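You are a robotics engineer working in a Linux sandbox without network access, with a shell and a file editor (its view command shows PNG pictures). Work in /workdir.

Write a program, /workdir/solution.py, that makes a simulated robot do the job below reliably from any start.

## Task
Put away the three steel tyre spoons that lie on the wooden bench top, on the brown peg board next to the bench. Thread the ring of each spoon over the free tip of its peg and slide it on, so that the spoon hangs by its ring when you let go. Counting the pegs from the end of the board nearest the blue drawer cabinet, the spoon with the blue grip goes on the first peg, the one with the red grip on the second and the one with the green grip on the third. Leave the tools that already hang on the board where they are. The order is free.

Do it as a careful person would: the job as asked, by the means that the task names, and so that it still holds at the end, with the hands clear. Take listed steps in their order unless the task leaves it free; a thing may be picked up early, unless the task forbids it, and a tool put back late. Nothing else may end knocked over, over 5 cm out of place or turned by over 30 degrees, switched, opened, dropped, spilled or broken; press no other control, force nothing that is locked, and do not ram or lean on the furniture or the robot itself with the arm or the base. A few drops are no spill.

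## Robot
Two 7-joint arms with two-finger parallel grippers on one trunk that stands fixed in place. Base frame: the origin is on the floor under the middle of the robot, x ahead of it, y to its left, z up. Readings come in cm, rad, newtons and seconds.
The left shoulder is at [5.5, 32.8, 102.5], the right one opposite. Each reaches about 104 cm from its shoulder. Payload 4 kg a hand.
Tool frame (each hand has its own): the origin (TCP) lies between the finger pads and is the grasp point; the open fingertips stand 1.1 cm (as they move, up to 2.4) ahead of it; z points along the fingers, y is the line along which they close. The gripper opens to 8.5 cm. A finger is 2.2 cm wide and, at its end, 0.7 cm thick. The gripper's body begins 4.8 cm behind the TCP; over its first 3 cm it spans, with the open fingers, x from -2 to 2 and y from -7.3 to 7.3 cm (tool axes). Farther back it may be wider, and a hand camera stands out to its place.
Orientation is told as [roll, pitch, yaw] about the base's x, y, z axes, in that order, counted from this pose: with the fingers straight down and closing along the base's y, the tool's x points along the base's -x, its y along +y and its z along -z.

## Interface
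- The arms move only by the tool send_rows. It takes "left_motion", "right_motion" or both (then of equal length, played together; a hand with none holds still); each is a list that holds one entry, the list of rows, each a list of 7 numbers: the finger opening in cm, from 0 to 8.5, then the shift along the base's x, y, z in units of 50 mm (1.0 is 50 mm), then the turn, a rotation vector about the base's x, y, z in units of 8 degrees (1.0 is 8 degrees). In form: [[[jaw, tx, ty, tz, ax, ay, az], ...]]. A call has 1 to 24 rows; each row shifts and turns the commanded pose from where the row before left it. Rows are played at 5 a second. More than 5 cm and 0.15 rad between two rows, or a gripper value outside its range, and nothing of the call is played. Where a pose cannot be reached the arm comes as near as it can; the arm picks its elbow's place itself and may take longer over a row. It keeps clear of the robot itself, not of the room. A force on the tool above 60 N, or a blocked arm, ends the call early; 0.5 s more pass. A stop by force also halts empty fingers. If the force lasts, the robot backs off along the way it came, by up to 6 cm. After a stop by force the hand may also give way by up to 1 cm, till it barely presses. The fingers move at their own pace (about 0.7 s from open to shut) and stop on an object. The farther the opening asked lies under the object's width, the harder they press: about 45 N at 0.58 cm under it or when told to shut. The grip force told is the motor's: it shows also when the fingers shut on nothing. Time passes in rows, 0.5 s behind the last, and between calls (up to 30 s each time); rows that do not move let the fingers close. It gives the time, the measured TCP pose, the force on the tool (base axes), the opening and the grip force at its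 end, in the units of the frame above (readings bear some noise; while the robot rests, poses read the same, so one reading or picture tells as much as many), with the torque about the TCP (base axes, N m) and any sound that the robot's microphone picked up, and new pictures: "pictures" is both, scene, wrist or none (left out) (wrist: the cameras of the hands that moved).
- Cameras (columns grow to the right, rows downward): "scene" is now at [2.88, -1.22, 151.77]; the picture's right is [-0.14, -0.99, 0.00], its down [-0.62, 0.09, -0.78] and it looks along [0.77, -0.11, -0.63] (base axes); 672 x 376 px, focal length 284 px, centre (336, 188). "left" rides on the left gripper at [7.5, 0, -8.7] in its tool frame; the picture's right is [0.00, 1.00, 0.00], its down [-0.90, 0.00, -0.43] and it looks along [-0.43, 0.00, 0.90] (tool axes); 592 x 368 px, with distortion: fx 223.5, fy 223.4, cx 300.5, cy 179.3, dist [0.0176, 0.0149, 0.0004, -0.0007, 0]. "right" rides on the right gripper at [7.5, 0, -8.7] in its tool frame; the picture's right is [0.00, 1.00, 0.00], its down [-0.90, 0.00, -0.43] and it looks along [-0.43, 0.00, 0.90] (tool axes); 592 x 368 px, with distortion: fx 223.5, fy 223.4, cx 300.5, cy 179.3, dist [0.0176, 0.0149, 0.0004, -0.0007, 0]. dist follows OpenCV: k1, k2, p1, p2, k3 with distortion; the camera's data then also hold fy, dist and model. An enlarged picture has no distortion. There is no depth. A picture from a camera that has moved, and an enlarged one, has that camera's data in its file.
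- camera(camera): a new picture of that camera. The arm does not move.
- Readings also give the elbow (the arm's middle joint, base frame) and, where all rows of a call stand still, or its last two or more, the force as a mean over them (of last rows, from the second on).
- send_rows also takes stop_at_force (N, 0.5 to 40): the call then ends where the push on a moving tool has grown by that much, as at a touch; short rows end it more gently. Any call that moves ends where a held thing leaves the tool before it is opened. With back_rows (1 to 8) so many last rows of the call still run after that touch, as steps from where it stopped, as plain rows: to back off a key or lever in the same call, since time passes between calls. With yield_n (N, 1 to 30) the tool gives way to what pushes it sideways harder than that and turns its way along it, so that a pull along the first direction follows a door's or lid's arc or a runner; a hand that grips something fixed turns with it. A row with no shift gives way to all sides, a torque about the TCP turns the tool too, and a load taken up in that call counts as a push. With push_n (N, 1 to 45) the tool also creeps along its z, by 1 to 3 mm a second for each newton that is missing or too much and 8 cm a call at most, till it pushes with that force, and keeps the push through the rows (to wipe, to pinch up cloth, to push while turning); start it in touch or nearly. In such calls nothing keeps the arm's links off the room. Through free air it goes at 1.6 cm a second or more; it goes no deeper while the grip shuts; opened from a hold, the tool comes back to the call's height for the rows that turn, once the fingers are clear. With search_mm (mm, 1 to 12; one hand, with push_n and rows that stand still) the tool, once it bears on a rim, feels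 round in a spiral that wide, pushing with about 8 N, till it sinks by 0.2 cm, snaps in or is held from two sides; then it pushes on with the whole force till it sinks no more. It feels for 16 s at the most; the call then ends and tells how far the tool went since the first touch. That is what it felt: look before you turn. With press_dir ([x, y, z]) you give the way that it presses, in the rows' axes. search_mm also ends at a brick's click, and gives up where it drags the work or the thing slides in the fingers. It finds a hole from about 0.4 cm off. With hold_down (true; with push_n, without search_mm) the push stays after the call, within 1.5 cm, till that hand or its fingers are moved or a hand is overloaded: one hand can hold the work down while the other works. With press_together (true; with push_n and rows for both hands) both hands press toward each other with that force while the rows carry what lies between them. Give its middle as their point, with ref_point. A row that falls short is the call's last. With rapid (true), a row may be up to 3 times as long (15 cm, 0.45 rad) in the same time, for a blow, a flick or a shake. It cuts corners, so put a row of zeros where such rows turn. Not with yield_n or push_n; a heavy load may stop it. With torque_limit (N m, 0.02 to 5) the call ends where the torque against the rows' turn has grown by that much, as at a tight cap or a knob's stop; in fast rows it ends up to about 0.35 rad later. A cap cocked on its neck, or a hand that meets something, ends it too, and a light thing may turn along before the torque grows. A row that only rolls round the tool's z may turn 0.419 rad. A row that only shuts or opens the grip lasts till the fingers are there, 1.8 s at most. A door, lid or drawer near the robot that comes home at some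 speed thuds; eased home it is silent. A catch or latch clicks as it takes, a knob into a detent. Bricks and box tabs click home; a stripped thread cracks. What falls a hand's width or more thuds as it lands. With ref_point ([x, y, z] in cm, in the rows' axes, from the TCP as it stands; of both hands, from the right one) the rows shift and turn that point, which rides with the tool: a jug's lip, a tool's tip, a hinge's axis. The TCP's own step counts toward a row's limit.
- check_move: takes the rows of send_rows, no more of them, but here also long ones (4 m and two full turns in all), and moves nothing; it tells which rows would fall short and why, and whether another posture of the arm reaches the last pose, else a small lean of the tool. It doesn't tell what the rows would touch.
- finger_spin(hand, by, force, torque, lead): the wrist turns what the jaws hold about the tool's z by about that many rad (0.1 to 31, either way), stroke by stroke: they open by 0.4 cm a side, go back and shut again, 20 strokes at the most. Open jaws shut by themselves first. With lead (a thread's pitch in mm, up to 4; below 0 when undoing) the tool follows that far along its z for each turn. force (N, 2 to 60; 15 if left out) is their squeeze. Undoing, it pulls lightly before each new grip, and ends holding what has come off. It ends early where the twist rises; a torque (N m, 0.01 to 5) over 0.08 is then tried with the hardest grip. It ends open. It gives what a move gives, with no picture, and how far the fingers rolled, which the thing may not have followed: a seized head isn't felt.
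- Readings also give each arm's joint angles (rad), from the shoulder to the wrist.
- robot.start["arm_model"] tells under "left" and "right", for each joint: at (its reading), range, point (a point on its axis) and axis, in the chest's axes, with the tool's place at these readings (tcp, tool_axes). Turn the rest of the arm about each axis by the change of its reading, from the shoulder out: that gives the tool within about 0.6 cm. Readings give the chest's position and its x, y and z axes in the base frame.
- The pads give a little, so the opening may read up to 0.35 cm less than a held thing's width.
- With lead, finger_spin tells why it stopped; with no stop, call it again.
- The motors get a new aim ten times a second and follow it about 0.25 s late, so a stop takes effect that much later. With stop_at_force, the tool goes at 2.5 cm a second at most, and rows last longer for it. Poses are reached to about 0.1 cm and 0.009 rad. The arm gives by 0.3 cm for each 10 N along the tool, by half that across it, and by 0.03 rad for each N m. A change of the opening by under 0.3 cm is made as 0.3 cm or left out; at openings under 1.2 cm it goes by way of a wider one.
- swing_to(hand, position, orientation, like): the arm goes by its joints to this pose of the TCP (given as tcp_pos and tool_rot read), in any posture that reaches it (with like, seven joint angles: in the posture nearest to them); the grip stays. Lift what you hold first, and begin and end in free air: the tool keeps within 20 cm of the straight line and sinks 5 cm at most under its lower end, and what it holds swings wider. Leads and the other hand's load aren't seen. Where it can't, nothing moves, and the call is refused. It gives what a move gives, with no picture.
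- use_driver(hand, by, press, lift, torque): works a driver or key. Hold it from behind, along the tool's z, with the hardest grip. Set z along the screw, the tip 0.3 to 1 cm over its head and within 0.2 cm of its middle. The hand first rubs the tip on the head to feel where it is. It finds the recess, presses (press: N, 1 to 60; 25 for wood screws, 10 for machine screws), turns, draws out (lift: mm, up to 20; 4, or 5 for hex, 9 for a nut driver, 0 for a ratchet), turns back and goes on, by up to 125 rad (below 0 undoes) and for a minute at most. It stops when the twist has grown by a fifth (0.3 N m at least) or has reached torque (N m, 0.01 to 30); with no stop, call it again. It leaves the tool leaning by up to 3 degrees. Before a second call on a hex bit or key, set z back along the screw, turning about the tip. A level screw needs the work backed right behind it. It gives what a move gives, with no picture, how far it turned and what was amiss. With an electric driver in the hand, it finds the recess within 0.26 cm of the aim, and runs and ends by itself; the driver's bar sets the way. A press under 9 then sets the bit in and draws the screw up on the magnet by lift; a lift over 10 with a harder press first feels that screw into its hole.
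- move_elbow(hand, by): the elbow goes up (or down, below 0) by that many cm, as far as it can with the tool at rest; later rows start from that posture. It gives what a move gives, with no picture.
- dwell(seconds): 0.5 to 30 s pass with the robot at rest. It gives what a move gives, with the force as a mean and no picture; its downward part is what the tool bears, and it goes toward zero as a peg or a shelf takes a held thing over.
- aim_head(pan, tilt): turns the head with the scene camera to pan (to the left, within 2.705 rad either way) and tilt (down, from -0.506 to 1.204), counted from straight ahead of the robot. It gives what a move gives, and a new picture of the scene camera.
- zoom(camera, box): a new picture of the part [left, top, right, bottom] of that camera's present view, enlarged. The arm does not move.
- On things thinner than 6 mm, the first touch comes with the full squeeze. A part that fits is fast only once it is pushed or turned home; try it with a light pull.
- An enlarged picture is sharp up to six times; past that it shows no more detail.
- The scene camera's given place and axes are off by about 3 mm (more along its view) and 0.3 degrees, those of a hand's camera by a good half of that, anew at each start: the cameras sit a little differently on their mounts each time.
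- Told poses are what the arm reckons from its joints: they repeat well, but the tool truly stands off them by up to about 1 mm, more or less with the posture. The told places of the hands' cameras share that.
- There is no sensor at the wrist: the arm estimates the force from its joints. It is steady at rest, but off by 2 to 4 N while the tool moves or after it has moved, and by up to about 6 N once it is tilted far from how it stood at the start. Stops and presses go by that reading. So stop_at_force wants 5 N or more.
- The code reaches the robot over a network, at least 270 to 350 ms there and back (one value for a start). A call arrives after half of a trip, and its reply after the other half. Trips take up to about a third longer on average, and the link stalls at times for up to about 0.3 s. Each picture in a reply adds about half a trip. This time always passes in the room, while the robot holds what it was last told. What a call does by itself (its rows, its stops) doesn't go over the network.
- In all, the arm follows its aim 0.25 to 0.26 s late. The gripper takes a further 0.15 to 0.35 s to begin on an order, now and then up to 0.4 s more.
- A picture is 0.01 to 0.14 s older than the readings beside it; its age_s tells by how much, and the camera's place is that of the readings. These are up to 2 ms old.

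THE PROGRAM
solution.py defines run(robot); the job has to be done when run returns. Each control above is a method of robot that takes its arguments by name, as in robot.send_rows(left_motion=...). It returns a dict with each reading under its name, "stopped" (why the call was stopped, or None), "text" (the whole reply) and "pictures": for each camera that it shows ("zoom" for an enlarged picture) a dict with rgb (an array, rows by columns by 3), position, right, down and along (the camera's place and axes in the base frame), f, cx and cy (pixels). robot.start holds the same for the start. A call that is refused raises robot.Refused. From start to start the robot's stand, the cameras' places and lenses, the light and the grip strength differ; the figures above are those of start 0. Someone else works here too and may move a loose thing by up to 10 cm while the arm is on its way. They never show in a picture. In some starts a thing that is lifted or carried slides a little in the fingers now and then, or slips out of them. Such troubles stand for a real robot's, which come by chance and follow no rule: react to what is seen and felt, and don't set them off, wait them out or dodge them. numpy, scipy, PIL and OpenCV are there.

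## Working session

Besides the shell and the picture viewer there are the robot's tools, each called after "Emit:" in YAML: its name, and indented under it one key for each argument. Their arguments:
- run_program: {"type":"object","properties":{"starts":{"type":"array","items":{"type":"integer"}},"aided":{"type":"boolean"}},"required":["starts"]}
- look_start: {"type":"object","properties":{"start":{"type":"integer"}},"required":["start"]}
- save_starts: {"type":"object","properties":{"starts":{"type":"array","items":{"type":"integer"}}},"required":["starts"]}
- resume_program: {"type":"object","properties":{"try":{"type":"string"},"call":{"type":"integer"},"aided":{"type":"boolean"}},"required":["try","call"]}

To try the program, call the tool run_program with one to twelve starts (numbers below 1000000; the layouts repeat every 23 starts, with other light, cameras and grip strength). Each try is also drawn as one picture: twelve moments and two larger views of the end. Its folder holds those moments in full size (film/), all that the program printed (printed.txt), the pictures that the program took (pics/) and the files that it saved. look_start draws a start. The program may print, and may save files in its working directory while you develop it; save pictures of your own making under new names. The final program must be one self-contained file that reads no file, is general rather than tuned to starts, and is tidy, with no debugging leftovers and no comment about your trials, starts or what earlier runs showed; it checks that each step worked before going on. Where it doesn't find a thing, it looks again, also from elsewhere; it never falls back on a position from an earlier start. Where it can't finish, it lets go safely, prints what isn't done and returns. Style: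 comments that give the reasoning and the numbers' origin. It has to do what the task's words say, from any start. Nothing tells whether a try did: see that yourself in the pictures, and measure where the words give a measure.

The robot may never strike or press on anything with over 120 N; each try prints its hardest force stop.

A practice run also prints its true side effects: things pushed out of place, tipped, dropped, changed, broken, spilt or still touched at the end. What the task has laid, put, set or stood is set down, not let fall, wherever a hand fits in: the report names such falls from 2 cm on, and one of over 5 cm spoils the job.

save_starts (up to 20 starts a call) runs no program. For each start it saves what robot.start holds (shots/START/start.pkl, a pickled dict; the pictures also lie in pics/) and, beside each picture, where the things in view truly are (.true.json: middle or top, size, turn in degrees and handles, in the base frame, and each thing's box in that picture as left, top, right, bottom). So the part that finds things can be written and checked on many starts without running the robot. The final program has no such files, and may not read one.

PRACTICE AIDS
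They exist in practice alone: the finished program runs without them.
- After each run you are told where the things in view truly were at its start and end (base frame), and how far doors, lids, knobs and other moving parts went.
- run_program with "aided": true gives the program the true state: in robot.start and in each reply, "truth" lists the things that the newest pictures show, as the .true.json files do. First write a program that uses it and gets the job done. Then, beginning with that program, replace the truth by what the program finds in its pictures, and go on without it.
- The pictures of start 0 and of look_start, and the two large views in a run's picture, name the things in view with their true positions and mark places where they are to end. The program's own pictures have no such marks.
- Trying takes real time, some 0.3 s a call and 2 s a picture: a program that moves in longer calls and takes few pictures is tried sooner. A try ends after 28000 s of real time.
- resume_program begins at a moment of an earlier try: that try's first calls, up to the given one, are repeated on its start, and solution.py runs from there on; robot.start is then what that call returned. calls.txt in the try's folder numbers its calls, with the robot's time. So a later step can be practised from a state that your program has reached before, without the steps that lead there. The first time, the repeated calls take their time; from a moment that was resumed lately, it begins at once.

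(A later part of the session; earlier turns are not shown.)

Emit:
run_program:
  starts: [2,3,5,6,7,8,9,11]

```text
start 2: the program ran to its end; ended at 274 s after 139 calls; force stops 0; side effects: none; picture: runs/009_start2/film.png
truly, at the start (base frame, cm): kart tyre spoon middle [33.0, 1.9, 86.5], turned 0.0 degrees; third peg top [80.9, -54.1, 138.3], turned -90.0 degrees; kart tyre spoon middle [40.9, 22.0, 86.5], turned 90.0 degrees; second peg top [80.9, -45.5, 138.3], turned -90.0 degrees; kart tyre spoon middle [48.6, -3.0, 86.5], turned 90.0 degrees; first peg top [80.9, -36.9, 138.3], turned -90.0 degrees; shop rag middle [40.8, 40.2, 86.1], its own corners [[50.7, 29.8, 86.1], [51.3, 49.5, 86.1], [31.4, 50.2, 86.1], [30.8, 30.5, 86.1]], 100% lying open; green valve cap drawer middle [75.3, 31.5, 114.5], slid to 0.0 (shut 0.0, open 14.0); snap-in stem drawer middle [75.3, 31.5, 106.0], slid to 0.0 (shut 0.0, open 14.0); black valve cap drawer middle [75.3, 45.0, 114.5], slid to 0.0 (shut 0.0, open 14.0); seventy millimetre extension drawer middle [75.3, 45.0, 106.0], slid to 0.0 (shut 0.0, open 14.0); black bolt drawer middle [75.3, 31.5, 97.5], slid to 0.0 (shut 0.0, open 14.0); silver valve cap drawer middle [75.3, 18.0, 114.5], slid to 0.0 (shut 0.0, open 14.0); clamp-in stem drawer middle [75.3, 18.0, 106.0], slid to 0.0 (shut 0.0, open 14.0); chrome bolt drawer middle [75.3, 45.0, 97.5], slid to 0.0 (shut 0.0, open 14.0); spare stud drawer middle [75.3, 18.0, 97.5], slid to 0.0 (shut 0.0, open 14.0)
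truly, at the end (base frame, cm): kart tyre spoon middle [81.3, -54.1, 123.4], turned 90.0 degrees; third peg top [80.9, -54.1, 138.3], turned -90.0 degrees; kart tyre spoon middle [81.2, -45.5, 127.1], turned 91.0 degrees; second peg top [80.9, -45.5, 138.3], turned -90.0 degrees; kart tyre spoon middle [81.1, -36.9, 125.9], turned 90.0 degrees; first peg top [80.9, -36.9, 138.3], turned -90.0 degrees; shop rag middle [40.8, 40.2, 86.1], its own corners [[50.7, 29.8, 86.1], [51.3, 49.5, 86.1], [31.4, 50.2, 86.1], [30.8, 30.5, 86.1]], 100% lying open; hub nut spanner middle [81.5, -62.7, 122.3], turned -90.0 degrees; hub ring middle [38.0, 79.7, 86.5], turned -90.0 degrees; fifty millimetre extension drawer middle [75.3, -9.0, 114.5], slid to 0.0 (shut 0.0, open 14.0)
truly, parts that move: green valve cap drawer slides from 0 (shut) to 140 (open) mm: 0 at the start, 0 to 0 on the way, 0 at the end; snap-in stem drawer slides from 0 (shut) to 140 (open) mm: 0 at the start, 0 to 0 on the way, 0 at the end; black valve cap drawer slides from 0 (shut) to 140 (open) mm: 0 at the start, 0 to 0 on the way, 0 at the end; seventy millimetre extension drawer slides from 0 (shut) to 140 (open) mm: 0 at the start, 0 to 0 on the way, 0 at the end; black bolt drawer slides from 0 (shut) to 140 (open) mm: 0 at the start, 0 to 0 on the way, 0 at the end; silver valve cap drawer slides from 0 (shut) to 140 (open) mm: 0 at the start, 0 to 0 on the way, 0 at the end; clamp-in stem drawer slides from 0 (shut) to 140 (open) mm: 0 at the start, 0 to 0 on the way, 0 at the end; chrome bolt drawer slides from 0 (shut) to 140 (open) mm: 0 at the start, 0 to 0 on the way, 0 at the end
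red spoon: it no longer lies where it did
The blue spoon hangs on peg 1.
The red spoon hangs on peg 2.
The green spoon hangs on peg 3.

start 3: the program ran to its end; ended at 383 s after 193 calls; force stops 0; side effects: none; picture: runs/009_start3/film.png
truly, at the start (base frame, cm): kart tyre spoon middle [33.0, -3.1, 86.5], turned 0.0 degrees; kart tyre spoon middle [40.9, 17.0, 86.5], turned 90.0 degrees; second peg top [80.9, -50.5, 138.3], turned -90.0 degrees; kart tyre spoon middle [48.6, -8.0, 86.5], turned 90.0 degrees; first peg top [80.9, -41.9, 138.3], turned -90.0 degrees; shop rag middle [40.8, 35.2, 86.1], its own corners [[50.7, 24.8, 86.1], [51.3, 44.5, 86.1], [31.4, 45.2, 86.1], [30.8, 25.5, 86.1]], 100% lying open; black valve cap drawer middle [75.3, 40.0, 114.5], slid to 0.0 (shut 0.0, open 14.0); green valve cap drawer middle [75.3, 26.5, 114.5], slid to 0.0 (shut 0.0, open 14.0); seventy millimetre extension drawer middle [75.3, 40.0, 106.0], slid to -0.0 (shut 0.0, open 14.0); snap-in stem drawer middle [75.3, 26.5, 106.0], slid to 0.0 (shut 0.0, open 14.0); chrome bolt drawer middle [75.3, 40.0, 97.5], slid to 0.0 (shut 0.0, open 14.0); black bolt drawer middle [75.3, 26.5, 97.5], slid to 0.0 (shut 0.0, open 14.0); fifty millimetre extension drawer middle [75.3, -14.0, 114.5], slid to -0.0 (shut 0.0, open 14.0); silver valve cap drawer middle [75.3, 13.0, 114.5], slid to 0.0 (shut 0.0, open 14.0); black nut drawer middle [75.3, -14.0, 106.0], slid to 0.0 (shut 0.0, open 14.0); clamp-in stem drawer middle [75.3, 13.0, 106.0], slid to 0.0 (shut 0.0, open 14.0)
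truly, at the end (base frame, cm): kart tyre spoon middle [81.0, -59.1, 123.4], turned 90.0 degrees; third peg top [80.9, -59.1, 138.3], turned -90.0 degrees; kart tyre spoon middle [81.1, -50.5, 127.1], turned 90.0 degrees; second peg top [80.9, -50.5, 138.3], turned -90.0 degrees; kart tyre spoon middle [81.2, -41.9, 125.9], turned 90.0 degrees; first peg top [80.9, -41.9, 138.3], turned -90.0 degrees; shop rag middle [40.8, 35.2, 86.1], its own corners [[50.7, 24.8, 86.1], [51.3, 44.5, 86.1], [31.4, 45.2, 86.1], [30.8, 25.5, 86.1]], 100% lying open; hub ring middle [38.0, 74.7, 86.5], turned -90.0 degrees; fifty millimetre extension drawer middle [75.3, -14.0, 114.5], slid to -0.0 (shut 0.0, open 14.0); hub nut spanner middle [81.5, -67.7, 122.3], turned -90.0 degrees; black nut drawer middle [75.3, -14.0, 106.0], slid to 0.0 (shut 0.0, open 14.0)
truly, parts that move: black valve cap drawer slides from 0 (shut) to 140 (open) mm: 0 at the start, 0 to 0 on the way, 0 at the end; green valve cap drawer slides from 0 (shut) to 140 (open) mm: 0 at the start, 0 to 0 on the way, 0 at the end; seventy millimetre extension drawer slides from 0 (shut) to 140 (open) mm: -0 at the start, -0 to -0 on the way, -0 at the end; snap-in stem drawer slides from 0 (shut) to 140 (open) mm: 0 at the start, 0 to 0 on the way, 0 at the end; chrome bolt drawer slides from 0 (shut) to 140 (open) mm: 0 at the start, 0 to 0 on the way, 0 at the end; black bolt drawer slides from 0 (shut) to 140 (open) mm: 0 at the start, 0 to 0 on the way, 0 at the end; fifty millimetre extension drawer slides from 0 (shut) to 140 (open) mm: -0 at the start, -0 to -0 on the way, -0 at the end; silver valve cap drawer slides from 0 (shut) to 140 (open) mm: 0 at the start, 0 to 0 on the way, 0 at the end
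blue spoon: a move was stopped (stopped in row 4 (right hand): the held thing left the tool; the commanded pose is now the measured one)
blue spoon: it no longer lies where it did
blue spoon: a move was stopped (stopped in row 4 (right hand): the held thing left the tool; the commanded pose is now the measured one)
red spoon: a move was stopped (stopped in row 4 (right hand): the held thing left the tool; the commanded pose is now the measured one)
The blue spoon hangs on peg 1.
The red spoon hangs on peg 2.
The green spoon hangs on peg 3.

start 5: the program ran to its end; ended at 276 s after 138 calls; force stops 0; side effects: none; picture: runs/009_start5/film.png
truly, at the start (base frame, cm): kart tyre spoon middle [33.0, 1.9, 86.5], turned 0.0 degrees; third peg top [80.9, -54.1, 138.3], turned -90.0 degrees; kart tyre spoon middle [40.9, 22.0, 86.5], turned 90.0 degrees; second peg top [80.9, -45.5, 138.3], turned -90.0 degrees; kart tyre spoon middle [48.6, -3.0, 86.5], turned 90.0 degrees; first peg top [80.9, -36.9, 138.3], turned -90.0 degrees; shop rag middle [40.8, 40.2, 86.1], its own corners [[50.7, 29.8, 86.1], [51.3, 49.5, 86.1], [31.4, 50.2, 86.1], [30.8, 30.5, 86.1]], 100% lying open; green valve cap drawer middle [75.3, 31.5, 114.5], slid to 0.0 (shut 0.0, open 14.0); snap-in stem drawer middle [75.3, 31.5, 106.0], slid to 0.0 (shut 0.0, open 14.0); black valve cap drawer middle [75.3, 45.0, 114.5], slid to 0.0 (shut 0.0, open 14.0); seventy millimetre extension drawer middle [75.3, 45.0, 106.0], slid to -0.0 (shut 0.0, open 14.0); black bolt drawer middle [75.3, 31.5, 97.5], slid to 0.0 (shut 0.0, open 14.0); silver valve cap drawer middle [75.3, 18.0, 114.5], slid to 0.0 (shut 0.0, open 14.0); clamp-in stem drawer middle [75.3, 18.0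, 106.0], slid to 0.0 (shut 0.0, open 14.0); chrome bolt drawer middle [75.3, 45.0, 97.5], slid to 0.0 (shut 0.0, open 14.0); spare stud drawer middle [75.3, 18.0, 97.5], slid to 0.0 (shut 0.0, open 14.0)
truly, at the end (base frame, cm): kart tyre spoon middle [81.1, -54.1, 123.4], turned 91.0 degrees; third peg top [80.9, -54.1, 138.3], turned -90.0 degrees; kart tyre spoon middle [81.0, -45.5, 127.1], turned 90.0 degrees; second peg top [80.9, -45.5, 138.3], turned -90.0 degrees; kart tyre spoon middle [81.0, -36.9, 125.9], turned 91.0 degrees; first peg top [80.9, -36.9, 138.3], turned -90.0 degrees; shop rag middle [40.8, 40.2, 86.1], its own corners [[50.7, 29.8, 86.1], [51.3, 49.5, 86.1], [31.4, 50.2, 86.1], [30.8, 30.5, 86.1]], 100% lying open; hub nut spanner middle [81.5, -62.7, 122.3], turned -90.0 degrees; hub ring middle [38.0, 79.7, 86.5], turned -90.0 degrees; fifty millimetre extension drawer middle [75.3, -9.0, 114.5], slid to 0.0 (shut 0.0, open 14.0)
truly, parts that move: green valve cap drawer slides from 0 (shut) to 140 (open) mm: 0 at the start, 0 to 0 on the way, 0 at the end; snap-in stem drawer slides from 0 (shut) to 140 (open) mm: 0 at the start, 0 to 0 on the way, 0 at the end; black valve cap drawer slides from 0 (shut) to 140 (open) mm: 0 at the start, 0 to 0 on the way, 0 at the end; seventy millimetre extension drawer slides from 0 (shut) to 140 (open) mm: -0 at the start, -0 to -0 on the way, -0 at the end; black bolt drawer slides from 0 (shut) to 140 (open) mm: 0 at the start, 0 to 0 on the way, 0 at the end; silver valve cap drawer slides from 0 (shut) to 140 (open) mm: 0 at the start, 0 to 0 on the way, 0 at the end; clamp-in stem drawer slides from 0 (shut) to 140 (open) mm: 0 at the start, 0 to 0 on the way, 0 at the end; chrome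 bolt drawer slides from 0 (shut) to 140 (open) mm: 0 at the start, 0 to 0 on the way, 0 at the end
blue spoon: it no longer lies where it did
The blue spoon hangs on peg 1.
The red spoon hangs on peg 2.
The green spoon hangs on peg 3.

start 6: the program ran to its end; ended at 280 s after 138 calls; force stops 0; side effects: none; picture: runs/009_start6/film.png
truly, at the start (base frame, cm): kart tyre spoon middle [33.0, -3.1, 86.5], turned 0.0 degrees; kart tyre spoon middle [40.9, 17.0, 86.5], turned 90.0 degrees; second peg top [80.9, -50.5, 138.3], turned -90.0 degrees; kart tyre spoon middle [48.6, -8.0, 86.5], turned 90.0 degrees; first peg top [80.9, -41.9, 138.3], turned -90.0 degrees; shop rag middle [40.8, 35.2, 86.1], its own corners [[50.7, 24.8, 86.1], [51.3, 44.5, 86.1], [31.4, 45.2, 86.1], [30.8, 25.5, 86.1]], 100% lying open; black valve cap drawer middle [75.3, 40.0, 114.5], slid to 0.0 (shut 0.0, open 14.0); green valve cap drawer middle [75.3, 26.5, 114.5], slid to 0.0 (shut 0.0, open 14.0); seventy millimetre extension drawer middle [75.3, 40.0, 106.0], slid to 0.0 (shut 0.0, open 14.0); snap-in stem drawer middle [75.3, 26.5, 106.0], slid to 0.0 (shut 0.0, open 14.0); chrome bolt drawer middle [75.3, 40.0, 97.5], slid to 0.0 (shut 0.0, open 14.0); black bolt drawer middle [75.3, 26.5, 97.5], slid to 0.0 (shut 0.0, open 14.0); fifty millimetre extension drawer middle [75.3, -14.0, 114.5], slid to -0.0 (shut 0.0, open 14.0); silver valve cap drawer middle [75.3, 13.0, 114.5], slid to 0.0 (shut 0.0, open 14.0); black nut drawer middle [75.3, -14.0, 106.0], slid to 0.0 (shut 0.0, open 14.0); clamp-in stem drawer middle [75.3, 13.0, 106.0], slid to 0.0 (shut 0.0, open 14.0)
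truly, at the end (base frame, cm): kart tyre spoon middle [81.0, -59.1, 123.4], turned 90.0 degrees; third peg top [80.9, -59.1, 138.3], turned -90.0 degrees; kart tyre spoon middle [81.1, -50.5, 127.1], turned 90.0 degrees; second peg top [80.9, -50.5, 138.3], turned -90.0 degrees; kart tyre spoon middle [81.1, -41.9, 125.9], turned 90.0 degrees; first peg top [80.9, -41.9, 138.3], turned -90.0 degrees; shop rag middle [40.8, 35.2, 86.1], its own corners [[50.7, 24.8, 86.1], [51.3, 44.5, 86.1], [31.4, 45.2, 86.1], [30.8, 25.5, 86.1]], 100% lying open; hub ring middle [38.0, 74.7, 86.5], turned -90.0 degrees; fifty millimetre extension drawer middle [75.3, -14.0, 114.5], slid to -0.0 (shut 0.0, open 14.0); hub nut spanner middle [81.5, -67.7, 122.3], turned -90.0 degrees; black nut drawer middle [75.3, -14.0, 106.0], slid to 0.0 (shut 0.0, open 14.0)
truly, parts that move: black valve cap drawer slides from 0 (shut) to 140 (open) mm: 0 at the start, 0 to 0 on the way, 0 at the end; green valve cap drawer slides from 0 (shut) to 140 (open) mm: 0 at the start, 0 to 0 on the way, 0 at the end; seventy millimetre extension drawer slides from 0 (shut) to 140 (open) mm: 0 at the start, 0 to 0 on the way, 0 at the end; snap-in stem drawer slides from 0 (shut) to 140 (open) mm: 0 at the start, 0 to 0 on the way, 0 at the end; chrome bolt drawer slides from 0 (shut) to 140 (open) mm: 0 at the start, 0 to 0 on the way, 0 at the end; black bolt drawer slides from 0 (shut) to 140 (open) mm: 0 at the start, 0 to 0 on the way, 0 at the end; fifty millimetre extension drawer slides from 0 (shut) to 140 (open) mm: -0 at the start, -0 to -0 on the way, -0 at the end; silver valve cap drawer slides from 0 (shut) to 140 (open) mm: 0 at the start, 0 to 0 on the way, 0 at the end
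blue spoon: it no longer lies where it did
The blue spoon hangs on peg 1.
The red spoon hangs on peg 2.
The green spoon hangs on peg 3.

start 7: the program ran to its end; ended at 221 s after 118 calls; force stops 0; side effects: none; picture: runs/009_start7/film.png
truly, at the start (base frame, cm): kart tyre spoon middle [28.0, 1.9, 86.5], turned 0.0 degrees; third peg top [75.9, -54.1, 138.3], turned -90.0 degrees; kart tyre spoon middle [35.9, 22.0, 86.5], turned 90.0 degrees; second peg top [75.9, -45.5, 138.3], turned -90.0 degrees; kart tyre spoon middle [43.6, -3.0, 86.5], turned 90.0 degrees; first peg top [75.9, -36.9, 138.3], turned -90.0 degrees; shop rag middle [35.8, 40.2, 86.1], its own corners [[45.7, 29.8, 86.1], [46.3, 49.5, 86.1], [26.4, 50.2, 86.1], [25.8, 30.5, 86.1]], 100% lying open; green valve cap drawer middle [70.3, 31.5, 114.5], slid to 0.0 (shut 0.0, open 14.0); snap-in stem drawer middle [70.3, 31.5, 106.0], slid to 0.0 (shut 0.0, open 14.0); black valve cap drawer middle [70.3, 45.0, 114.5], slid to 0.0 (shut 0.0, open 14.0); seventy millimetre extension drawer middle [70.3, 45.0, 106.0], slid to 0.0 (shut 0.0, open 14.0); black bolt drawer middle [70.3, 31.5, 97.5], slid to 0.0 (shut 0.0, open 14.0); silver valve cap drawer middle [70.3, 18.0, 114.5], slid to 0.0 (shut 0.0, open 14.0); clamp-in stem drawer middle [70.3, 18.0, 106.0], slid to 0.0 (shut 0.0, open 14.0); wheel bolt middle [69.8, 45.4, 97.8], turned -90.0 degrees; chrome bolt drawer middle [70.3, 45.0, 97.5], slid to 0.0 (shut 0.0, open 14.0)
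truly, at the end (base frame, cm): kart tyre spoon middle [76.2, -54.1, 123.4], turned 90.0 degrees; third peg top [75.9, -54.1, 138.3], turned -90.0 degrees; kart tyre spoon middle [76.2, -45.5, 127.1], turned 90.0 degrees; second peg top [75.9, -45.5, 138.3], turned -90.0 degrees; kart tyre spoon middle [45.6, -11.7, 86.5], turned 96.0 degrees; first peg top [75.9, -36.9, 138.3], turned -90.0 degrees; shop rag middle [35.8, 40.2, 86.1], its own corners [[45.7, 29.8, 86.1], [46.3, 49.5, 86.1], [26.4, 50.2, 86.1], [25.8, 30.5, 86.1]], 100% lying open; hub nut spanner middle [76.5, -62.7, 122.3], turned -90.0 degrees; hub ring middle [33.0, 79.7, 86.5], turned -90.0 degrees; fifty millimetre extension drawer middle [70.3, -9.0, 114.5], slid to -0.0 (shut 0.0, open 14.0); valve extension middle [69.2, -9.0, 113.0], turned -104.0 degrees; black valve cap drawer middle [70.3, 45.0, 114.5], slid to 0.0 (shut 0.0, open 14.0)
truly, parts that move: green valve cap drawer slides from 0 (shut) to 140 (open) mm: 0 at the start, 0 to 0 on the way, 0 at the end; snap-in stem drawer slides from 0 (shut) to 140 (open) mm: 0 at the start, 0 to 0 on the way, 0 at the end; black valve cap drawer slides from 0 (shut) to 140 (open) mm: 0 at the start, 0 to 0 on the way, 0 at the end; seventy millimetre extension drawer slides from 0 (shut) to 140 (open) mm: 0 at the start, 0 to 0 on the way, 0 at the end; black bolt drawer slides from 0 (shut) to 140 (open) mm: 0 at the start, 0 to 0 on the way, 0 at the end; silver valve cap drawer slides from 0 (shut) to 140 (open) mm: 0 at the start, 0 to 0 on the way, 0 at the end; clamp-in stem drawer slides from 0 (shut) to 140 (open) mm: 0 at the start, 0 to 0 on the way, 0 at the end; chrome bolt drawer slides from 0 (shut) to 140 (open) mm: 0 at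 the start, 0 to 0 on the way, 0 at the end
blue spoon: it no longer lies where it did
blue spoon: neither hand can get at it where it lies
blue spoon: neither hand can get at it where it lies
blue spoon: neither hand can get at it where it lies
blue spoon: neither hand can get at it where it lies
blue spoon: neither hand can get at it where it lies
Not done: the blue spoon is not on its peg.
The red spoon hangs on peg 2.
The green spoon hangs on peg 3.

start 8: the program ran to its end; ended at 242 s after 111 calls; force stops 0; side effects: none; picture: runs/009_start8/film.png
truly, at the start (base frame, cm): kart tyre spoon middle [33.0, 1.9, 86.5], turned 0.0 degrees; third peg top [80.9, -54.1, 138.3], turned -90.0 degrees; kart tyre spoon middle [40.9, 22.0, 86.5], turned 90.0 degrees; second peg top [80.9, -45.5, 138.3], turned -90.0 degrees; kart tyre spoon middle [48.6, -3.0, 86.5], turned 90.0 degrees; first peg top [80.9, -36.9, 138.3], turned -90.0 degrees; shop rag middle [40.8, 40.2, 86.1], its own corners [[50.7, 29.8, 86.1], [51.3, 49.5, 86.1], [31.4, 50.2, 86.1], [30.8, 30.5, 86.1]], 100% lying open; green valve cap drawer middle [75.3, 31.5, 114.5], slid to 0.0 (shut 0.0, open 14.0); snap-in stem drawer middle [75.3, 31.5, 106.0], slid to 0.0 (shut 0.0, open 14.0); black valve cap drawer middle [75.3, 45.0, 114.5], slid to 0.0 (shut 0.0, open 14.0); seventy millimetre extension drawer middle [75.3, 45.0, 106.0], slid to -0.0 (shut 0.0, open 14.0); black bolt drawer middle [75.3, 31.5, 97.5], slid to 0.0 (shut 0.0, open 14.0); silver valve cap drawer middle [75.3, 18.0, 114.5], slid to 0.0 (shut 0.0, open 14.0); clamp-in stem drawer middle [75.3, 18.0, 106.0], slid to 0.0 (shut 0.0, open 14.0); chrome bolt drawer middle [75.3, 45.0, 97.5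], slid to 0.0 (shut 0.0, open 14.0); wheel stud middle [74.9, 17.1, 98.1], turned -83.0 degrees
truly, at the end (base frame, cm): kart tyre spoon middle [81.1, -54.1, 123.4], turned 90.0 degrees; kart tyre spoon middle [40.8, 21.8, 86.5], turned 88.0 degrees; kart tyre spoon middle [81.1, -36.9, 125.9], turned 90.0 degrees; shop rag middle [40.8, 40.2, 86.1], its own corners [[50.7, 29.8, 86.1], [51.3, 49.5, 86.1], [31.4, 50.2, 86.1], [30.8, 30.5, 86.1]], 100% lying open; fifty millimetre patch drawer middle [75.3, 18.0, 89.0], slid to 0.0 (shut 0.0, open 14.0); wheel stud middle [74.9, 17.1, 98.1], turned -83.0 degrees; spare stud drawer middle [75.3, 18.0, 97.5], slid to 0.0 (shut 0.0, open 14.0); thirty-eight millimetre patch drawer middle [75.3, 31.5, 89.0], slid to 0.0 (shut 0.0, open 14.0); black bolt drawer middle [75.3, 31.5, 97.5], slid to 0.0 (shut 0.0, open 14.0); clamp-in stem drawer middle [75.3, 18.0, 106.0], slid to 0.0 (shut 0.0, open 14.0); sixty millimetre patch drawer middle [75.3, 4.5, 89.0], slid to 0.0 (shut 0.0, open 14.0); snap-in stem drawer middle [75.3, 31.5, 106.0], slid to 0.0 (shut 0.0, open 14.0); air plug drawer middle [75.3, 4.5, 97.5], slid to 0.0 (shut 0.0, open 14.0); thirty millimetre patch drawer middle [75.3, 45.0, 89.0], slid to 0.0 (shut 0.0, open 14.0); chrome bolt drawer middle [75.3, 45.0, 97.5], slid to 0.0 (shut 0.0, open 14.0); chrome nut drawer middle [75.3, 4.5, 106.0], slid to 0.0 (shut 0.0, open 14.0)
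truly, parts that move: green valve cap drawer slides from 0 (shut) to 140 (open) mm: 0 at the start, 0 to 0 on the way, 0 at the end; snap-in stem drawer slides from 0 (shut) to 140 (open) mm: 0 at the start, 0 to 0 on the way, 0 at the end; black valve cap drawer slides from 0 (shut) to 140 (open) mm: 0 at the start, 0 to 0 on the way, 0 at the end; seventy millimetre extension drawer slides from 0 (shut) to 140 (open) mm: -0 at the start, -0 to -0 on the way, -0 at the end; black bolt drawer slides from 0 (shut) to 140 (open) mm: 0 at the start, 0 to 0 on the way, 0 at the end; silver valve cap drawer slides from 0 (shut) to 140 (open) mm: 0 at the start, 0 to 0 on the way, 0 at the end; clamp-in stem drawer slides from 0 (shut) to 140 (open) mm: 0 at the start, 0 to 0 on the way, 0 at the end; chrome bolt drawer slides from 0 (shut) to 140 (open) mm: 0 at the start, 0 to 0 on the way, 0 at the end
red spoon: swing_to was refused (it found no way there; nothing moved)
Not finished: a move was stopped (stopped in row 2 (right hand): the held thing left the tool; the commanded pose is now the measured one)

start 9: the program ran to its end; ended at 311 s after 159 calls; force stops 0; side effects: none; picture: runs/009_start9/film.png
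truly, at the start (base frame, cm): kart tyre spoon middle [33.0, -3.1, 86.5], turned 0.0 degrees; third peg top [80.9, -59.1, 138.3], turned -90.0 degrees; kart tyre spoon middle [40.9, 17.0, 86.5], turned 90.0 degrees; second peg top [80.9, -50.5, 138.3], turned -90.0 degrees; kart tyre spoon middle [48.6, -8.0, 86.5], turned 90.0 degrees; first peg top [80.9, -41.9, 138.3], turned -90.0 degrees; shop rag middle [40.8, 35.2, 86.1], its own corners [[50.7, 24.8, 86.1], [51.3, 44.5, 86.1], [31.4, 45.2, 86.1], [30.8, 25.5, 86.1]], 100% lying open; black valve cap drawer middle [75.3, 40.0, 114.5], slid to 0.0 (shut 0.0, open 14.0); green valve cap drawer middle [75.3, 26.5, 114.5], slid to 0.0 (shut 0.0, open 14.0); seventy millimetre extension drawer middle [75.3, 40.0, 106.0], slid to 0.0 (shut 0.0, open 14.0); snap-in stem drawer middle [75.3, 26.5, 106.0], slid to 0.0 (shut 0.0, open 14.0); chrome bolt drawer middle [75.3, 40.0, 97.5], slid to 0.0 (shut 0.0, open 14.0); black bolt drawer middle [75.3, 26.5, 97.5], slid to 0.0 (shut 0.0, open 14.0); fifty millimetre extension drawer middle [75.3, -14.0, 114.5], slid to 0.0 (shut 0.0, open 14.0); silver valve cap drawer middle [75.3, 13.0, 114.5], slid to 0.0 (shut 0.0, open 14.0); black nut drawer middle [75.3, -14.0, 106.0], slid to 0.0 (shut 0.0, open 14.0)
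truly, at the end (base frame, cm): kart tyre spoon middle [81.0, -59.1, 123.4], turned 90.0 degrees; third peg top [80.9, -59.1, 138.3], turned -90.0 degrees; kart tyre spoon middle [81.0, -50.5, 127.1], turned 90.0 degrees; second peg top [80.9, -50.5, 138.3], turned -90.0 degrees; kart tyre spoon middle [81.0, -41.9, 125.9], turned 90.0 degrees; first peg top [80.9, -41.9, 138.3], turned -90.0 degrees; shop rag middle [40.8, 35.2, 86.1], its own corners [[50.7, 24.8, 86.1], [51.3, 44.5, 86.1], [31.4, 45.2, 86.1], [30.8, 25.5, 86.1]], 100% lying open; hub ring middle [38.0, 74.7, 86.5], turned -90.0 degrees; fifty millimetre extension drawer middle [75.3, -14.0, 114.5], slid to 0.0 (shut 0.0, open 14.0); hub nut spanner middle [81.5, -67.7, 122.3], turned -90.0 degrees; black nut drawer middle [75.3, -14.0, 106.0], slid to 0.0 (shut 0.0, open 14.0)
truly, parts that move: black valve cap drawer slides from 0 (shut) to 140 (open) mm: 0 at the start, 0 to 0 on the way, 0 at the end; green valve cap drawer slides from 0 (shut) to 140 (open) mm: 0 at the start, 0 to 0 on the way, 0 at the end; seventy millimetre extension drawer slides from 0 (shut) to 140 (open) mm: 0 at the start, 0 to 0 on the way, 0 at the end; snap-in stem drawer slides from 0 (shut) to 140 (open) mm: 0 at the start, 0 to 0 on the way, 0 at the end; chrome bolt drawer slides from 0 (shut) to 140 (open) mm: 0 at the start, 0 to 0 on the way, 0 at the end; black bolt drawer slides from 0 (shut) to 140 (open) mm: 0 at the start, 0 to 0 on the way, 0 at the end; fifty millimetre extension drawer slides from 0 (shut) to 140 (open) mm: 0 at the start, 0 to 0 on the way, 0 at the end; silver valve cap drawer slides from 0 (shut) to 140 (open) mm: 0 at the start, 0 to 0 on the way, 0 at the end
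blue spoon: it no longer lies where it did
blue spoon: neither hand can get at it where it lies
The blue spoon hangs on peg 1.
The red spoon hangs on peg 2.
The green spoon hangs on peg 3.

start 11: the program ran to its end; ended at 274 s after 142 calls; force stops 0; side effects: none; picture: runs/009_start11/film.png
truly, at the start (base frame, cm): kart tyre spoon middle [33.0, 1.9, 86.5], turned 0.0 degrees; third peg top [80.9, -54.1, 138.3], turned -90.0 degrees; kart tyre spoon middle [40.9, 22.0, 86.5], turned 90.0 degrees; second peg top [80.9, -45.5, 138.3], turned -90.0 degrees; kart tyre spoon middle [48.6, -3.0, 86.5], turned 90.0 degrees; first peg top [80.9, -36.9, 138.3], turned -90.0 degrees; shop rag middle [40.8, 40.2, 86.1], its own corners [[50.7, 29.8, 86.1], [51.3, 49.5, 86.1], [31.4, 50.2, 86.1], [30.8, 30.5, 86.1]], 100% lying open; green valve cap drawer middle [75.3, 31.5, 114.5], slid to 0.0 (shut 0.0, open 14.0); snap-in stem drawer middle [75.3, 31.5, 106.0], slid to 0.0 (shut 0.0, open 14.0); black valve cap drawer middle [75.3, 45.0, 114.5], slid to 0.0 (shut 0.0, open 14.0); seventy millimetre extension drawer middle [75.3, 45.0, 106.0], slid to 0.0 (shut 0.0, open 14.0); black bolt drawer middle [75.3, 31.5, 97.5], slid to 0.0 (shut 0.0, open 14.0); silver valve cap drawer middle [75.3, 18.0, 114.5], slid to 0.0 (shut 0.0, open 14.0); clamp-in stem drawer middle [75.3, 18.0, 106.0], slid to 0.0 (shut 0.0, open 14.0); chrome bolt drawer middle [75.3, 45.0, 97.5], slid to 0.0 (shut 0.0, open 14.0); wheel stud middle [74.9, 17.1, 98.1], turned -83.0 degrees
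truly, at the end (base frame, cm): kart tyre spoon middle [81.2, -54.1, 123.4], turned 90.0 degrees; kart tyre spoon middle [40.2, 23.5, 86.5], turned 107.0 degrees; kart tyre spoon middle [52.0, 6.1, 86.5], turned 84.0 degrees; shop rag middle [40.8, 40.2, 86.1], its own corners [[50.7, 29.8, 86.1], [51.3, 49.5, 86.1], [31.4, 50.2, 86.1], [30.8, 30.5, 86.1]], 100% lying open; wheel stud middle [74.9, 17.1, 98.1], turned -83.0 degrees; fifty millimetre patch drawer middle [75.3, 18.0, 89.0], slid to 0.0 (shut 0.0, open 14.0); spare stud drawer middle [75.3, 18.0, 97.5], slid to 0.0 (shut 0.0, open 14.0); thirty-eight millimetre patch drawer middle [75.3, 31.5, 89.0], slid to 0.0 (shut 0.0, open 14.0); black bolt drawer middle [75.3, 31.5, 97.5], slid to 0.0 (shut 0.0, open 14.0); clamp-in stem drawer middle [75.3, 18.0, 106.0], slid to 0.0 (shut 0.0, open 14.0); sixty millimetre patch drawer middle [75.3, 4.5, 89.0], slid to -0.0 (shut 0.0, open 14.0); air plug drawer middle [75.3, 4.5, 97.5], slid to 0.0 (shut 0.0, open 14.0); thirty millimetre patch drawer middle [75.3, 45.0, 89.0], slid to 0.0 (shut 0.0, open 14.0); chrome bolt drawer middle [75.3, 45.0, 97.5], slid to 0.0 (shut 0.0, open 14.0); silver valve cap drawer middle [75.3, 18.0, 114.5], slid to 0.0 (shut 0.0, open 14.0); chrome nut drawer middle [75.3, 4.5, 106.0], slid to 0.0 (shut 0.0, open 14.0)
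truly, parts that move: green valve cap drawer slides from 0 (shut) to 140 (open) mm: 0 at the start, 0 to 0 on the way, 0 at the end; snap-in stem drawer slides from 0 (shut) to 140 (open) mm: 0 at the start, 0 to 0 on the way, 0 at the end; black valve cap drawer slides from 0 (shut) to 140 (open) mm: 0 at the start, 0 to 0 on the way, 0 at the end; seventy millimetre extension drawer slides from 0 (shut) to 140 (open) mm: 0 at the start, 0 to 0 on the way, 0 at the end; black bolt drawer slides from 0 (shut) to 140 (open) mm: 0 at the start, 0 to 0 on the way, 0 at the end; silver valve cap drawer slides from 0 (shut) to 140 (open) mm: 0 at the start, 0 to 0 on the way, 0 at the end; clamp-in stem drawer slides from 0 (shut) to 140 (open) mm: 0 at the start, 0 to 0 on the way, 0 at the end; chrome bolt drawer slides from 0 (shut) to 140 (open) mm: 0 at the start, 0 to 0 on the way, 0 at the end
blue spoon: swing_to was refused (it found no way there; nothing moved)
blue spoon: a move was stopped (stopped in row 4 (right hand): the held thing left the tool; the commanded pose is now the measured one)
blue spoon: it no longer lies where it did
blue spoon: neither hand can get at it where it lies
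blue spoon: neither hand can get at it where it lies
blue spoon: neither hand can get at it where it lies
red spoon: a move was stopped (stopped in row 4 (right hand): the held thing left the tool; the commanded pose is now the measured one)
red spoon: a move was stopped (stopped in row 4 (right hand): the held thing left the tool; the commanded pose is now the measured one)
red spoon: swing_to was refused (it found no way there; nothing moved)
Not finished: a move was stopped (stopped in row 20 (right hand): the held thing left the tool; the commanded pose is now the measured one)
```

```bash
cd /workdir && cat > dev/lg.sh <<'E'
#!/bin/sh
# lg.sh run from to
awk -v a=$2 -v b=$3 '{ if ($1 ~ /^[0-9]+$/) n=$1; if (n>=a && n<=b) print }' runs/$1/log.txt | grep -v " camera \| zoom \| aim_head " | sed -e 's/array//g; s/send_rows/rows/; s/stopped in row/STOP/; s/(right hand): //; s/  */ /g' | cut -c1-${4:-170}
E
chmod +x dev/lg.sh; grep -n ">>" runs/009_start8/log.txt | cut -c1-100; dev/lg.sh 009_start8 92 200
```

```text
154:>> red spoon: swing_to was refused (it found no way there; nothing moved)
160:>> Not finished: a move was stopped (stopped in row 2 (right hand): the held thing left the tool
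 lying ['red'] -> ('ring', ([51.85, 22.13, 86.71]), 'u', ([1. , 0.01, 0. ]))
 locate ['red'] -> ('ring', ([51.85, 22.13, 86.71]), 'u', ([1. , 0.01, 0. ]))
 best_hold [] -> 8.2
93 swing_to r 203.8 [40.07, -38.03, 114.99] F [0.3, -0.8, 0.9] w 8.52 0.0 q [-0.08 0.07 0.07 1.45 -0. 1.62 0.16] 
94 rows r 208.6 [43.01, 21.18, 100.69] F [-0.3, -0.5, 0.6] w 8.52 0.0 q [ 0.93 0.98 -0.18 0.43 0.15 1.75 -1.01] 
 lying ['red'] -> ('ring', ([51.09, 22.23, 86.38]), 'u', ([1., 0., 0.]))
96 rows r 214.2 [42.92, 22.25, 90.35] F [0.1, -0.8, 1.2] w 4.24 0.1 q [ 0.92 1. -0.18 0.7 0.15 1.44 -1.04] 
 still_there ['red'] -> ('ring', ([51. , 22.21, 86.45]), 'u', ([ 1., -0., 0.]))
98 rows r 216.2 [42.83, 22.23, 89.73] F [-1.4, 0.1, 0.5] w 4.24 0.0 q [ 0.92 1. -0.18 0.73 0.15 1.42 -1.04] 
99 rows r 219.5 [42.82, 22.28, 88.22] F [-0.7, -1.1, 1.5] w 4.24 0.2 q [ 0.92 1.01 -0.18 0.75 0.15 1.39 -1.04] STOP 12 the force on the tool changed by as much as was ask
100 rows r 220.7 [42.78, 22.21, 88.51] F [-1.4, -1.1, 0.5] w 4.24 0.0 q [ 0.92 1.01 -0.18 0.75 0.15 1.39 -1.04] 
 still_there ['red'] -> ('ring', ([50.98, 22.21, 86.49]), 'u', ([ 1., -0., 0.]))
102 rows r 223.1 [42.81, 22.21, 88.55] F [-0.8, -0.9, 0.5] w 2.4 28.7 q [ 0.92 1.01 -0.18 0.75 0.15 1.39 -1.04] 
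103 rows r 224.8 [42.84, 22.3, 92.48] F [-0.6, 0.7, -2.3] w 2.4 28.6 q [ 0.93 0.99 -0.17 0.66 0.14 1.5 -1.03] 
104 rows r 226.4 [42.18, 21.32, 101.46] F [-1.6, -0.7, -2.9] w 2.4 28.1 q [ 0.95 0.96 -0.17 0.44 0.14 1.75 -1.02] 
 in_hand ['red'] -> ('ring', ([ 8.25, -0.18, 2.09]), 'u', ([1. , 0. , 0.01]))
106 rows r 232.0 [39.98, -38.06, 115.01] F [-0.9, 0.0, -1.2] w 2.4 28.6 q [-0.04 0.07 0.12 1.46 -0.01 1.61 0.15] 
>> red spoon: swing_to was refused (it found no way there; nothing moved)
 in_hand ['red'] -> ('ring', ([ 8.18, -0.22, 1.89]), 'u', ([ 0.99, -0. , -0.1 ]))
108 rows r 237.9 [42.71, 22.26, 93.85] F [-1.8, -0.3, -1.2] w 2.4 28.9 q [ 0.94 0.98 -0.15 0.63 0.13 1.53 -1.03] 
109 rows r 239.9 [42.72, 22.14, 90.91] F [-0.5, -0.3, -1.1] w 2.4 28.4 q [ 0.93 0.99 -0.15 0.7 0.13 1.45 -1.03] 
110 rows r 241.5 [42.74, 22.2, 89.42] F [-1.1, -0.8, 0.4] w 0.0 23.9 q [ 0.93 1. -0.15 0.74 0.13 1.41 -1.03] STOP 2 the held thing left the tool; the commanded pose is no
>> Not finished: a move was stopped (STOP 2 the held thing left the tool; the commanded pose is now the measured one)
```

```bash
cd /workdir && dev/lg.sh 009_start11 29 82
```

```text
29 swing_to r 55.7 [39.99, -38.03, 115.01] F [0.2, 2.1, 0.6] w 8.53 0.1 q [-0.09 0.07 0.07 1.45 -0.01 1.62 0.16] 
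 lying ['blue'] -> ('ring', ([59.54, -2.69, 87.2 ]), 'u', ([1., 0., 0.]))
 locate ['blue'] -> ('ring', ([59.54, -2.69, 87.2 ]), 'u', ([1., 0., 0.]))
 best_hold [] -> 8.2
32 rows r 61.2 [51.36, -2.66, 101.17] F [-0.2, 0.9, -1.3] w 8.53 0.0 q [ 0.52 0.6 -0.14 1.14 0.08 1.41 -0.64] 
 lying ['blue'] -> ('ring', ([59.82, -2.91, 86.08]), 'u', ([ 1., -0., 0.]))
34 rows r 67.0 [51.6, -2.95, 90.09] F [0.3, 0.4, -0.2] w 4.24 0.1 q [ 0.51 0.69 -0.13 1.35 0.09 1.11 -0.65] 
 still_there ['blue'] -> ('ring', ([59.85, -2.94, 86.03]), 'u', ([ 1., -0., 0.]))
36 rows r 68.8 [51.75, -2.92, 89.21] F [-1.5, 0.6, -0.4] w 4.24 0.1 q [ 0.5 0.7 -0.13 1.36 0.09 1.08 -0.65] 
37 rows r 71.5 [51.73, -2.9, 88.2] F [-0.7, -0.2, 0.7] w 4.28 0.2 q [ 0.5 0.71 -0.13 1.37 0.09 1.06 -0.65] STOP 9 the force on the tool changed by as much as was asked; t
38 rows r 72.7 [51.72, -2.89, 88.54] F [-0.3, 0.6, -0.9] w 4.24 0.0 q [ 0.5 0.71 -0.13 1.37 0.09 1.06 -0.64] 
 still_there ['blue'] -> ('ring', ([59.86, -2.96, 86.03]), 'u', ([ 1., -0., 0.]))
40 rows r 75.1 [51.71, -2.91, 88.51] F [0.0, 0.9, -0.8] w 2.39 35.8 q [ 0.5 0.71 -0.13 1.37 0.09 1.06 -0.64] 
41 rows r 76.6 [51.71, -2.9, 92.51] F [-1.1, 0.8, 0.0] w 0.0 29.2 q [ 0.5 0.66 -0.13 1.31 0.08 1.17 -0.64] STOP 4 the held thing left the tool; the commanded pose is now 
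>> blue spoon: a move was stopped (STOP 4 the held thing left the tool; the commanded pose is now the measured one)
42 rows r 78.6 [51.7, -2.89, 92.52] F [-0.9, 0.8, -0.2] w 4.16 0.1 q [ 0.5 0.66 -0.13 1.31 0.08 1.17 -0.64] 
43 rows r 79.9 [51.7, -2.89, 92.52] F [-1.0, 0.7, -0.3] w 4.16 0.1 q [ 0.5 0.66 -0.13 1.31 0.08 1.17 -0.64] 
44 rows r 81.7 [51.7, -2.9, 101.53] F [-1.0, 0.8, -0.5] w 4.16 0.1 q [ 0.51 0.6 -0.13 1.13 0.07 1.41 -0.63] 
45 rows r 85.2 [39.9, -37.93, 114.92] F [0.0, 1.1, -0.5] w 4.16 0.1 q [-0.09 0.07 0.07 1.46 -0.01 1.61 0.16] 
 lying ['blue'] -> ('ring', ([60.11, -2.58, 86.61]), 'u', ([1. , 0.03, 0. ]))
 locate ['blue'] -> ('ring', ([60.11, -2.58, 86.61]), 'u', ([1. , 0.03, 0. ]))
 best_hold [] -> 8.2
48 rows r 90.7 [51.95, -2.88, 100.6] F [-0.5, 0.8, -0.2] w 8.48 0.1 q [ 0.5 0.62 -0.14 1.13 0.08 1.41 -0.6 ] 
 lying ['blue'] -> ('ring', ([59.85, -2.78, 86.11]), 'u', ([1. , 0.03, 0. ]))
50 rows r 96.2 [51.67, -3.02, 90.12] F [-0.6, 0.2, -0.1] w 4.2 0.1 q [ 0.51 0.69 -0.13 1.35 0.09 1.11 -0.62] 
>> blue spoon: it no longer lies where it did
52 rows r 98.2 [51.66, -3.03, 92.15] F [-1.2, 1.1, -0.3] w 4.2 0.1 q [ 0.51 0.67 -0.13 1.32 0.09 1.16 -0.62] 
53 rows r 100.0 [51.65, -3.02, 101.25] F [-1.6, 0.6, -0.6] w 4.2 0.2 q [ 0.51 0.6 -0.13 1.14 0.07 1.41 -0.6 ] 
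54 rows r 103.7 [39.99, -38.0, 114.97] F [-0.1, 0.4, 0.0] w 4.2 0.0 q [-0.08 0.07 0.07 1.46 -0. 1.62 0.15] 
 lying ['blue'] -> ('ring', ([63.71, 5.31, 86.27]), 'u', ([ 1. , -0.09, 0. ]))
 locate ['blue'] -> ('ring', ([63.71, 5.31, 86.27]), 'u', ([ 1. , -0.09, 0. ]))
 best_hold [] -> None
 best_hold [] -> 12.2
 free_place ['blue', 12.2] -> None
 best_hold [] -> 12.2
 free_place ['blue', 12.2] -> None
>> blue spoon: neither hand can get at it where it lies
 lying ['blue'] -> ('ring', ([63.71, 5.3 , 86.28]), 'u', ([ 1. , -0.09, 0. ]))
 locate ['blue'] -> ('ring', ([63.71, 5.3 , 86.28]), 'u', ([ 1. , -0.09, 0. ]))
 best_hold [] -> None
 best_hold [] -> 12.2
 free_place ['blue', 12.2] -> None
 best_hold [] -> 12.2
 free_place ['blue', 12.2] -> None
>> blue spoon: neither hand can get at it where it lies
 lying ['blue'] -> ('ring', ([63.71, 5.31, 86.27]), 'u', ([ 1. , -0.09, 0. ]))
 locate ['blue'] -> ('ring', ([63.71, 5.31, 86.27]), 'u', ([ 1. , -0.09, 0. ]))
 best_hold [] -> None
 best_hold [] -> 12.2
 free_place ['blue', 12.2] -> None
 best_hold [] -> 12.2
 free_place ['blue', 12.2] -> None
>> blue spoon: neither hand can get at it where it lies
 lying ['green'] -> ('ring', ([ 33.22, -11.85, 86.36]), 'u', ([ 0.01, -1. , 0. ]))
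 locate ['green'] -> ('ring', ([ 33.22, -11.85, 86.36]), 'u', ([ 0.01, -1. , 0. ]))
 best_hold [] -> 8.2
63 rows r 116.1 [33.11, -3.61, 100.36] F [-0.7, 0.4, -0.7] w 8.53 0.1 q [ 0.78 0.26 -0.06 1.7 0.02 1.18 -2.4 ] 
 lying ['green'] -> ('ring', ([ 33.07, -11.91, 86.21]), 'u', ([-0., -1., 0.]))
65 rows r 121.6 [33.05, -3.76, 90.24] F [-1.6, 0.6, 0.2] w 4.24 0.1 q [ 0.78 0.39 -0.05 1.89 0.02 0.87 -2.42] 
 still_there ['green'] -> ('ring', ([ 33.07, -11.92, 86.15]), 'u', ([-0., -1., 0.]))
67 rows r 123.3 [33.12, -3.69, 89.36] F [-0.4, -0.6, 0.3] w 4.24 0.1 q [ 0.79 0.4 -0.05 1.9 0.02 0.84 -2.42] 
68 rows r 126.0 [33.16, -3.69, 88.21] F [0.0, 0.4, 1.2] w 4.24 0.3 q [ 0.79 0.42 -0.04 1.91 0.02 0.81 -2.42] STOP 9 the force on the tool changed by as much as was asked;
69 rows r 127.2 [33.15, -3.66, 88.45] F [0.5, 0.7, -0.1] w 4.24 0.1 q [ 0.79 0.42 -0.04 1.91 0.02 0.81 -2.42] 
 still_there ['green'] -> ('ring', ([ 33.07, -11.91, 86.16]), 'u', ([-0., -1., 0.]))
71 rows r 129.6 [33.11, -3.68, 88.5] F [0.1, 1.0, -0.2] w 2.39 35.6 q [ 0.79 0.41 -0.04 1.91 0.02 0.81 -2.42] 
72 rows r 131.3 [33.11, -3.72, 92.6] F [0.0, 0.7, -2.5] w 2.39 35.5 q [ 0.79 0.35 -0.04 1.84 0.02 0.95 -2.42] 
73 rows r 132.9 [33.11, -3.75, 101.54] F [0.2, 0.5, -1.7] w 2.39 35.9 q [ 0.79 0.25 -0.04 1.67 0.01 1.23 -2.41] 
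 in_hand ['green'] -> ('ring', ([ 8.18, -0.13, 2.3 ]), 'u', ([ 1. , -0. , -0.01]))
75 rows r 137.5 [40.03, -38.04, 114.95] F [-1.1, 2.1, -2.8] w 2.39 36.2 q [ 0.1 0.07 0.28 1.46 -0.02 1.62 0.17] 
76 swing_to r 144.0 [49.99, -39.96, 132.04] F [-0.8, -0.3, -3.8] w 2.39 35.9 q [ 0.26 -0.45 0.43 2.26 0.47 -0.29 -0.28] 
 in_hand ['green'] -> ('ring', ([ 8.19, -0.1 , 2.16]), 'u', ([ 1. , 0. , -0.04]))
78 rows r 147.4 [66.75, -54.2, 129.86] F [-0.5, -0.1, -3.0] w 2.39 35.7 q [ 1.51 -0.42 1.82 1.83 0.97 -0.35 -0.5 ] 
 in_hand ['green'] -> ('ring', ([ 8.21, -0.13, 2.18]), 'u', ([ 1. , 0. , -0.03]))
80 rows r 149.9 [72.76, -54.25, 129.96] F [-1.0, 0.1, -3.1] w 2.39 35.2 q [ 1.81 -0.48 2.02 1.68 0.84 -0.29 -0.37] 
 in_hand ['green'] -> ('ring', ([ 8.2 , -0.15, 2.16]), 'u', ([ 1. , -0. , -0.03]))
 ring_miss [] -> [ 0.05 0.02 -0.01]
82 rows r 153.1 [76.74, -54.17, 129.95] F [-1.0, -0.9, -2.6] w 2.39 35.9 q [ 1.94 -0.56 2.08 1.56 0.82 -0.23 -0.33] 
```

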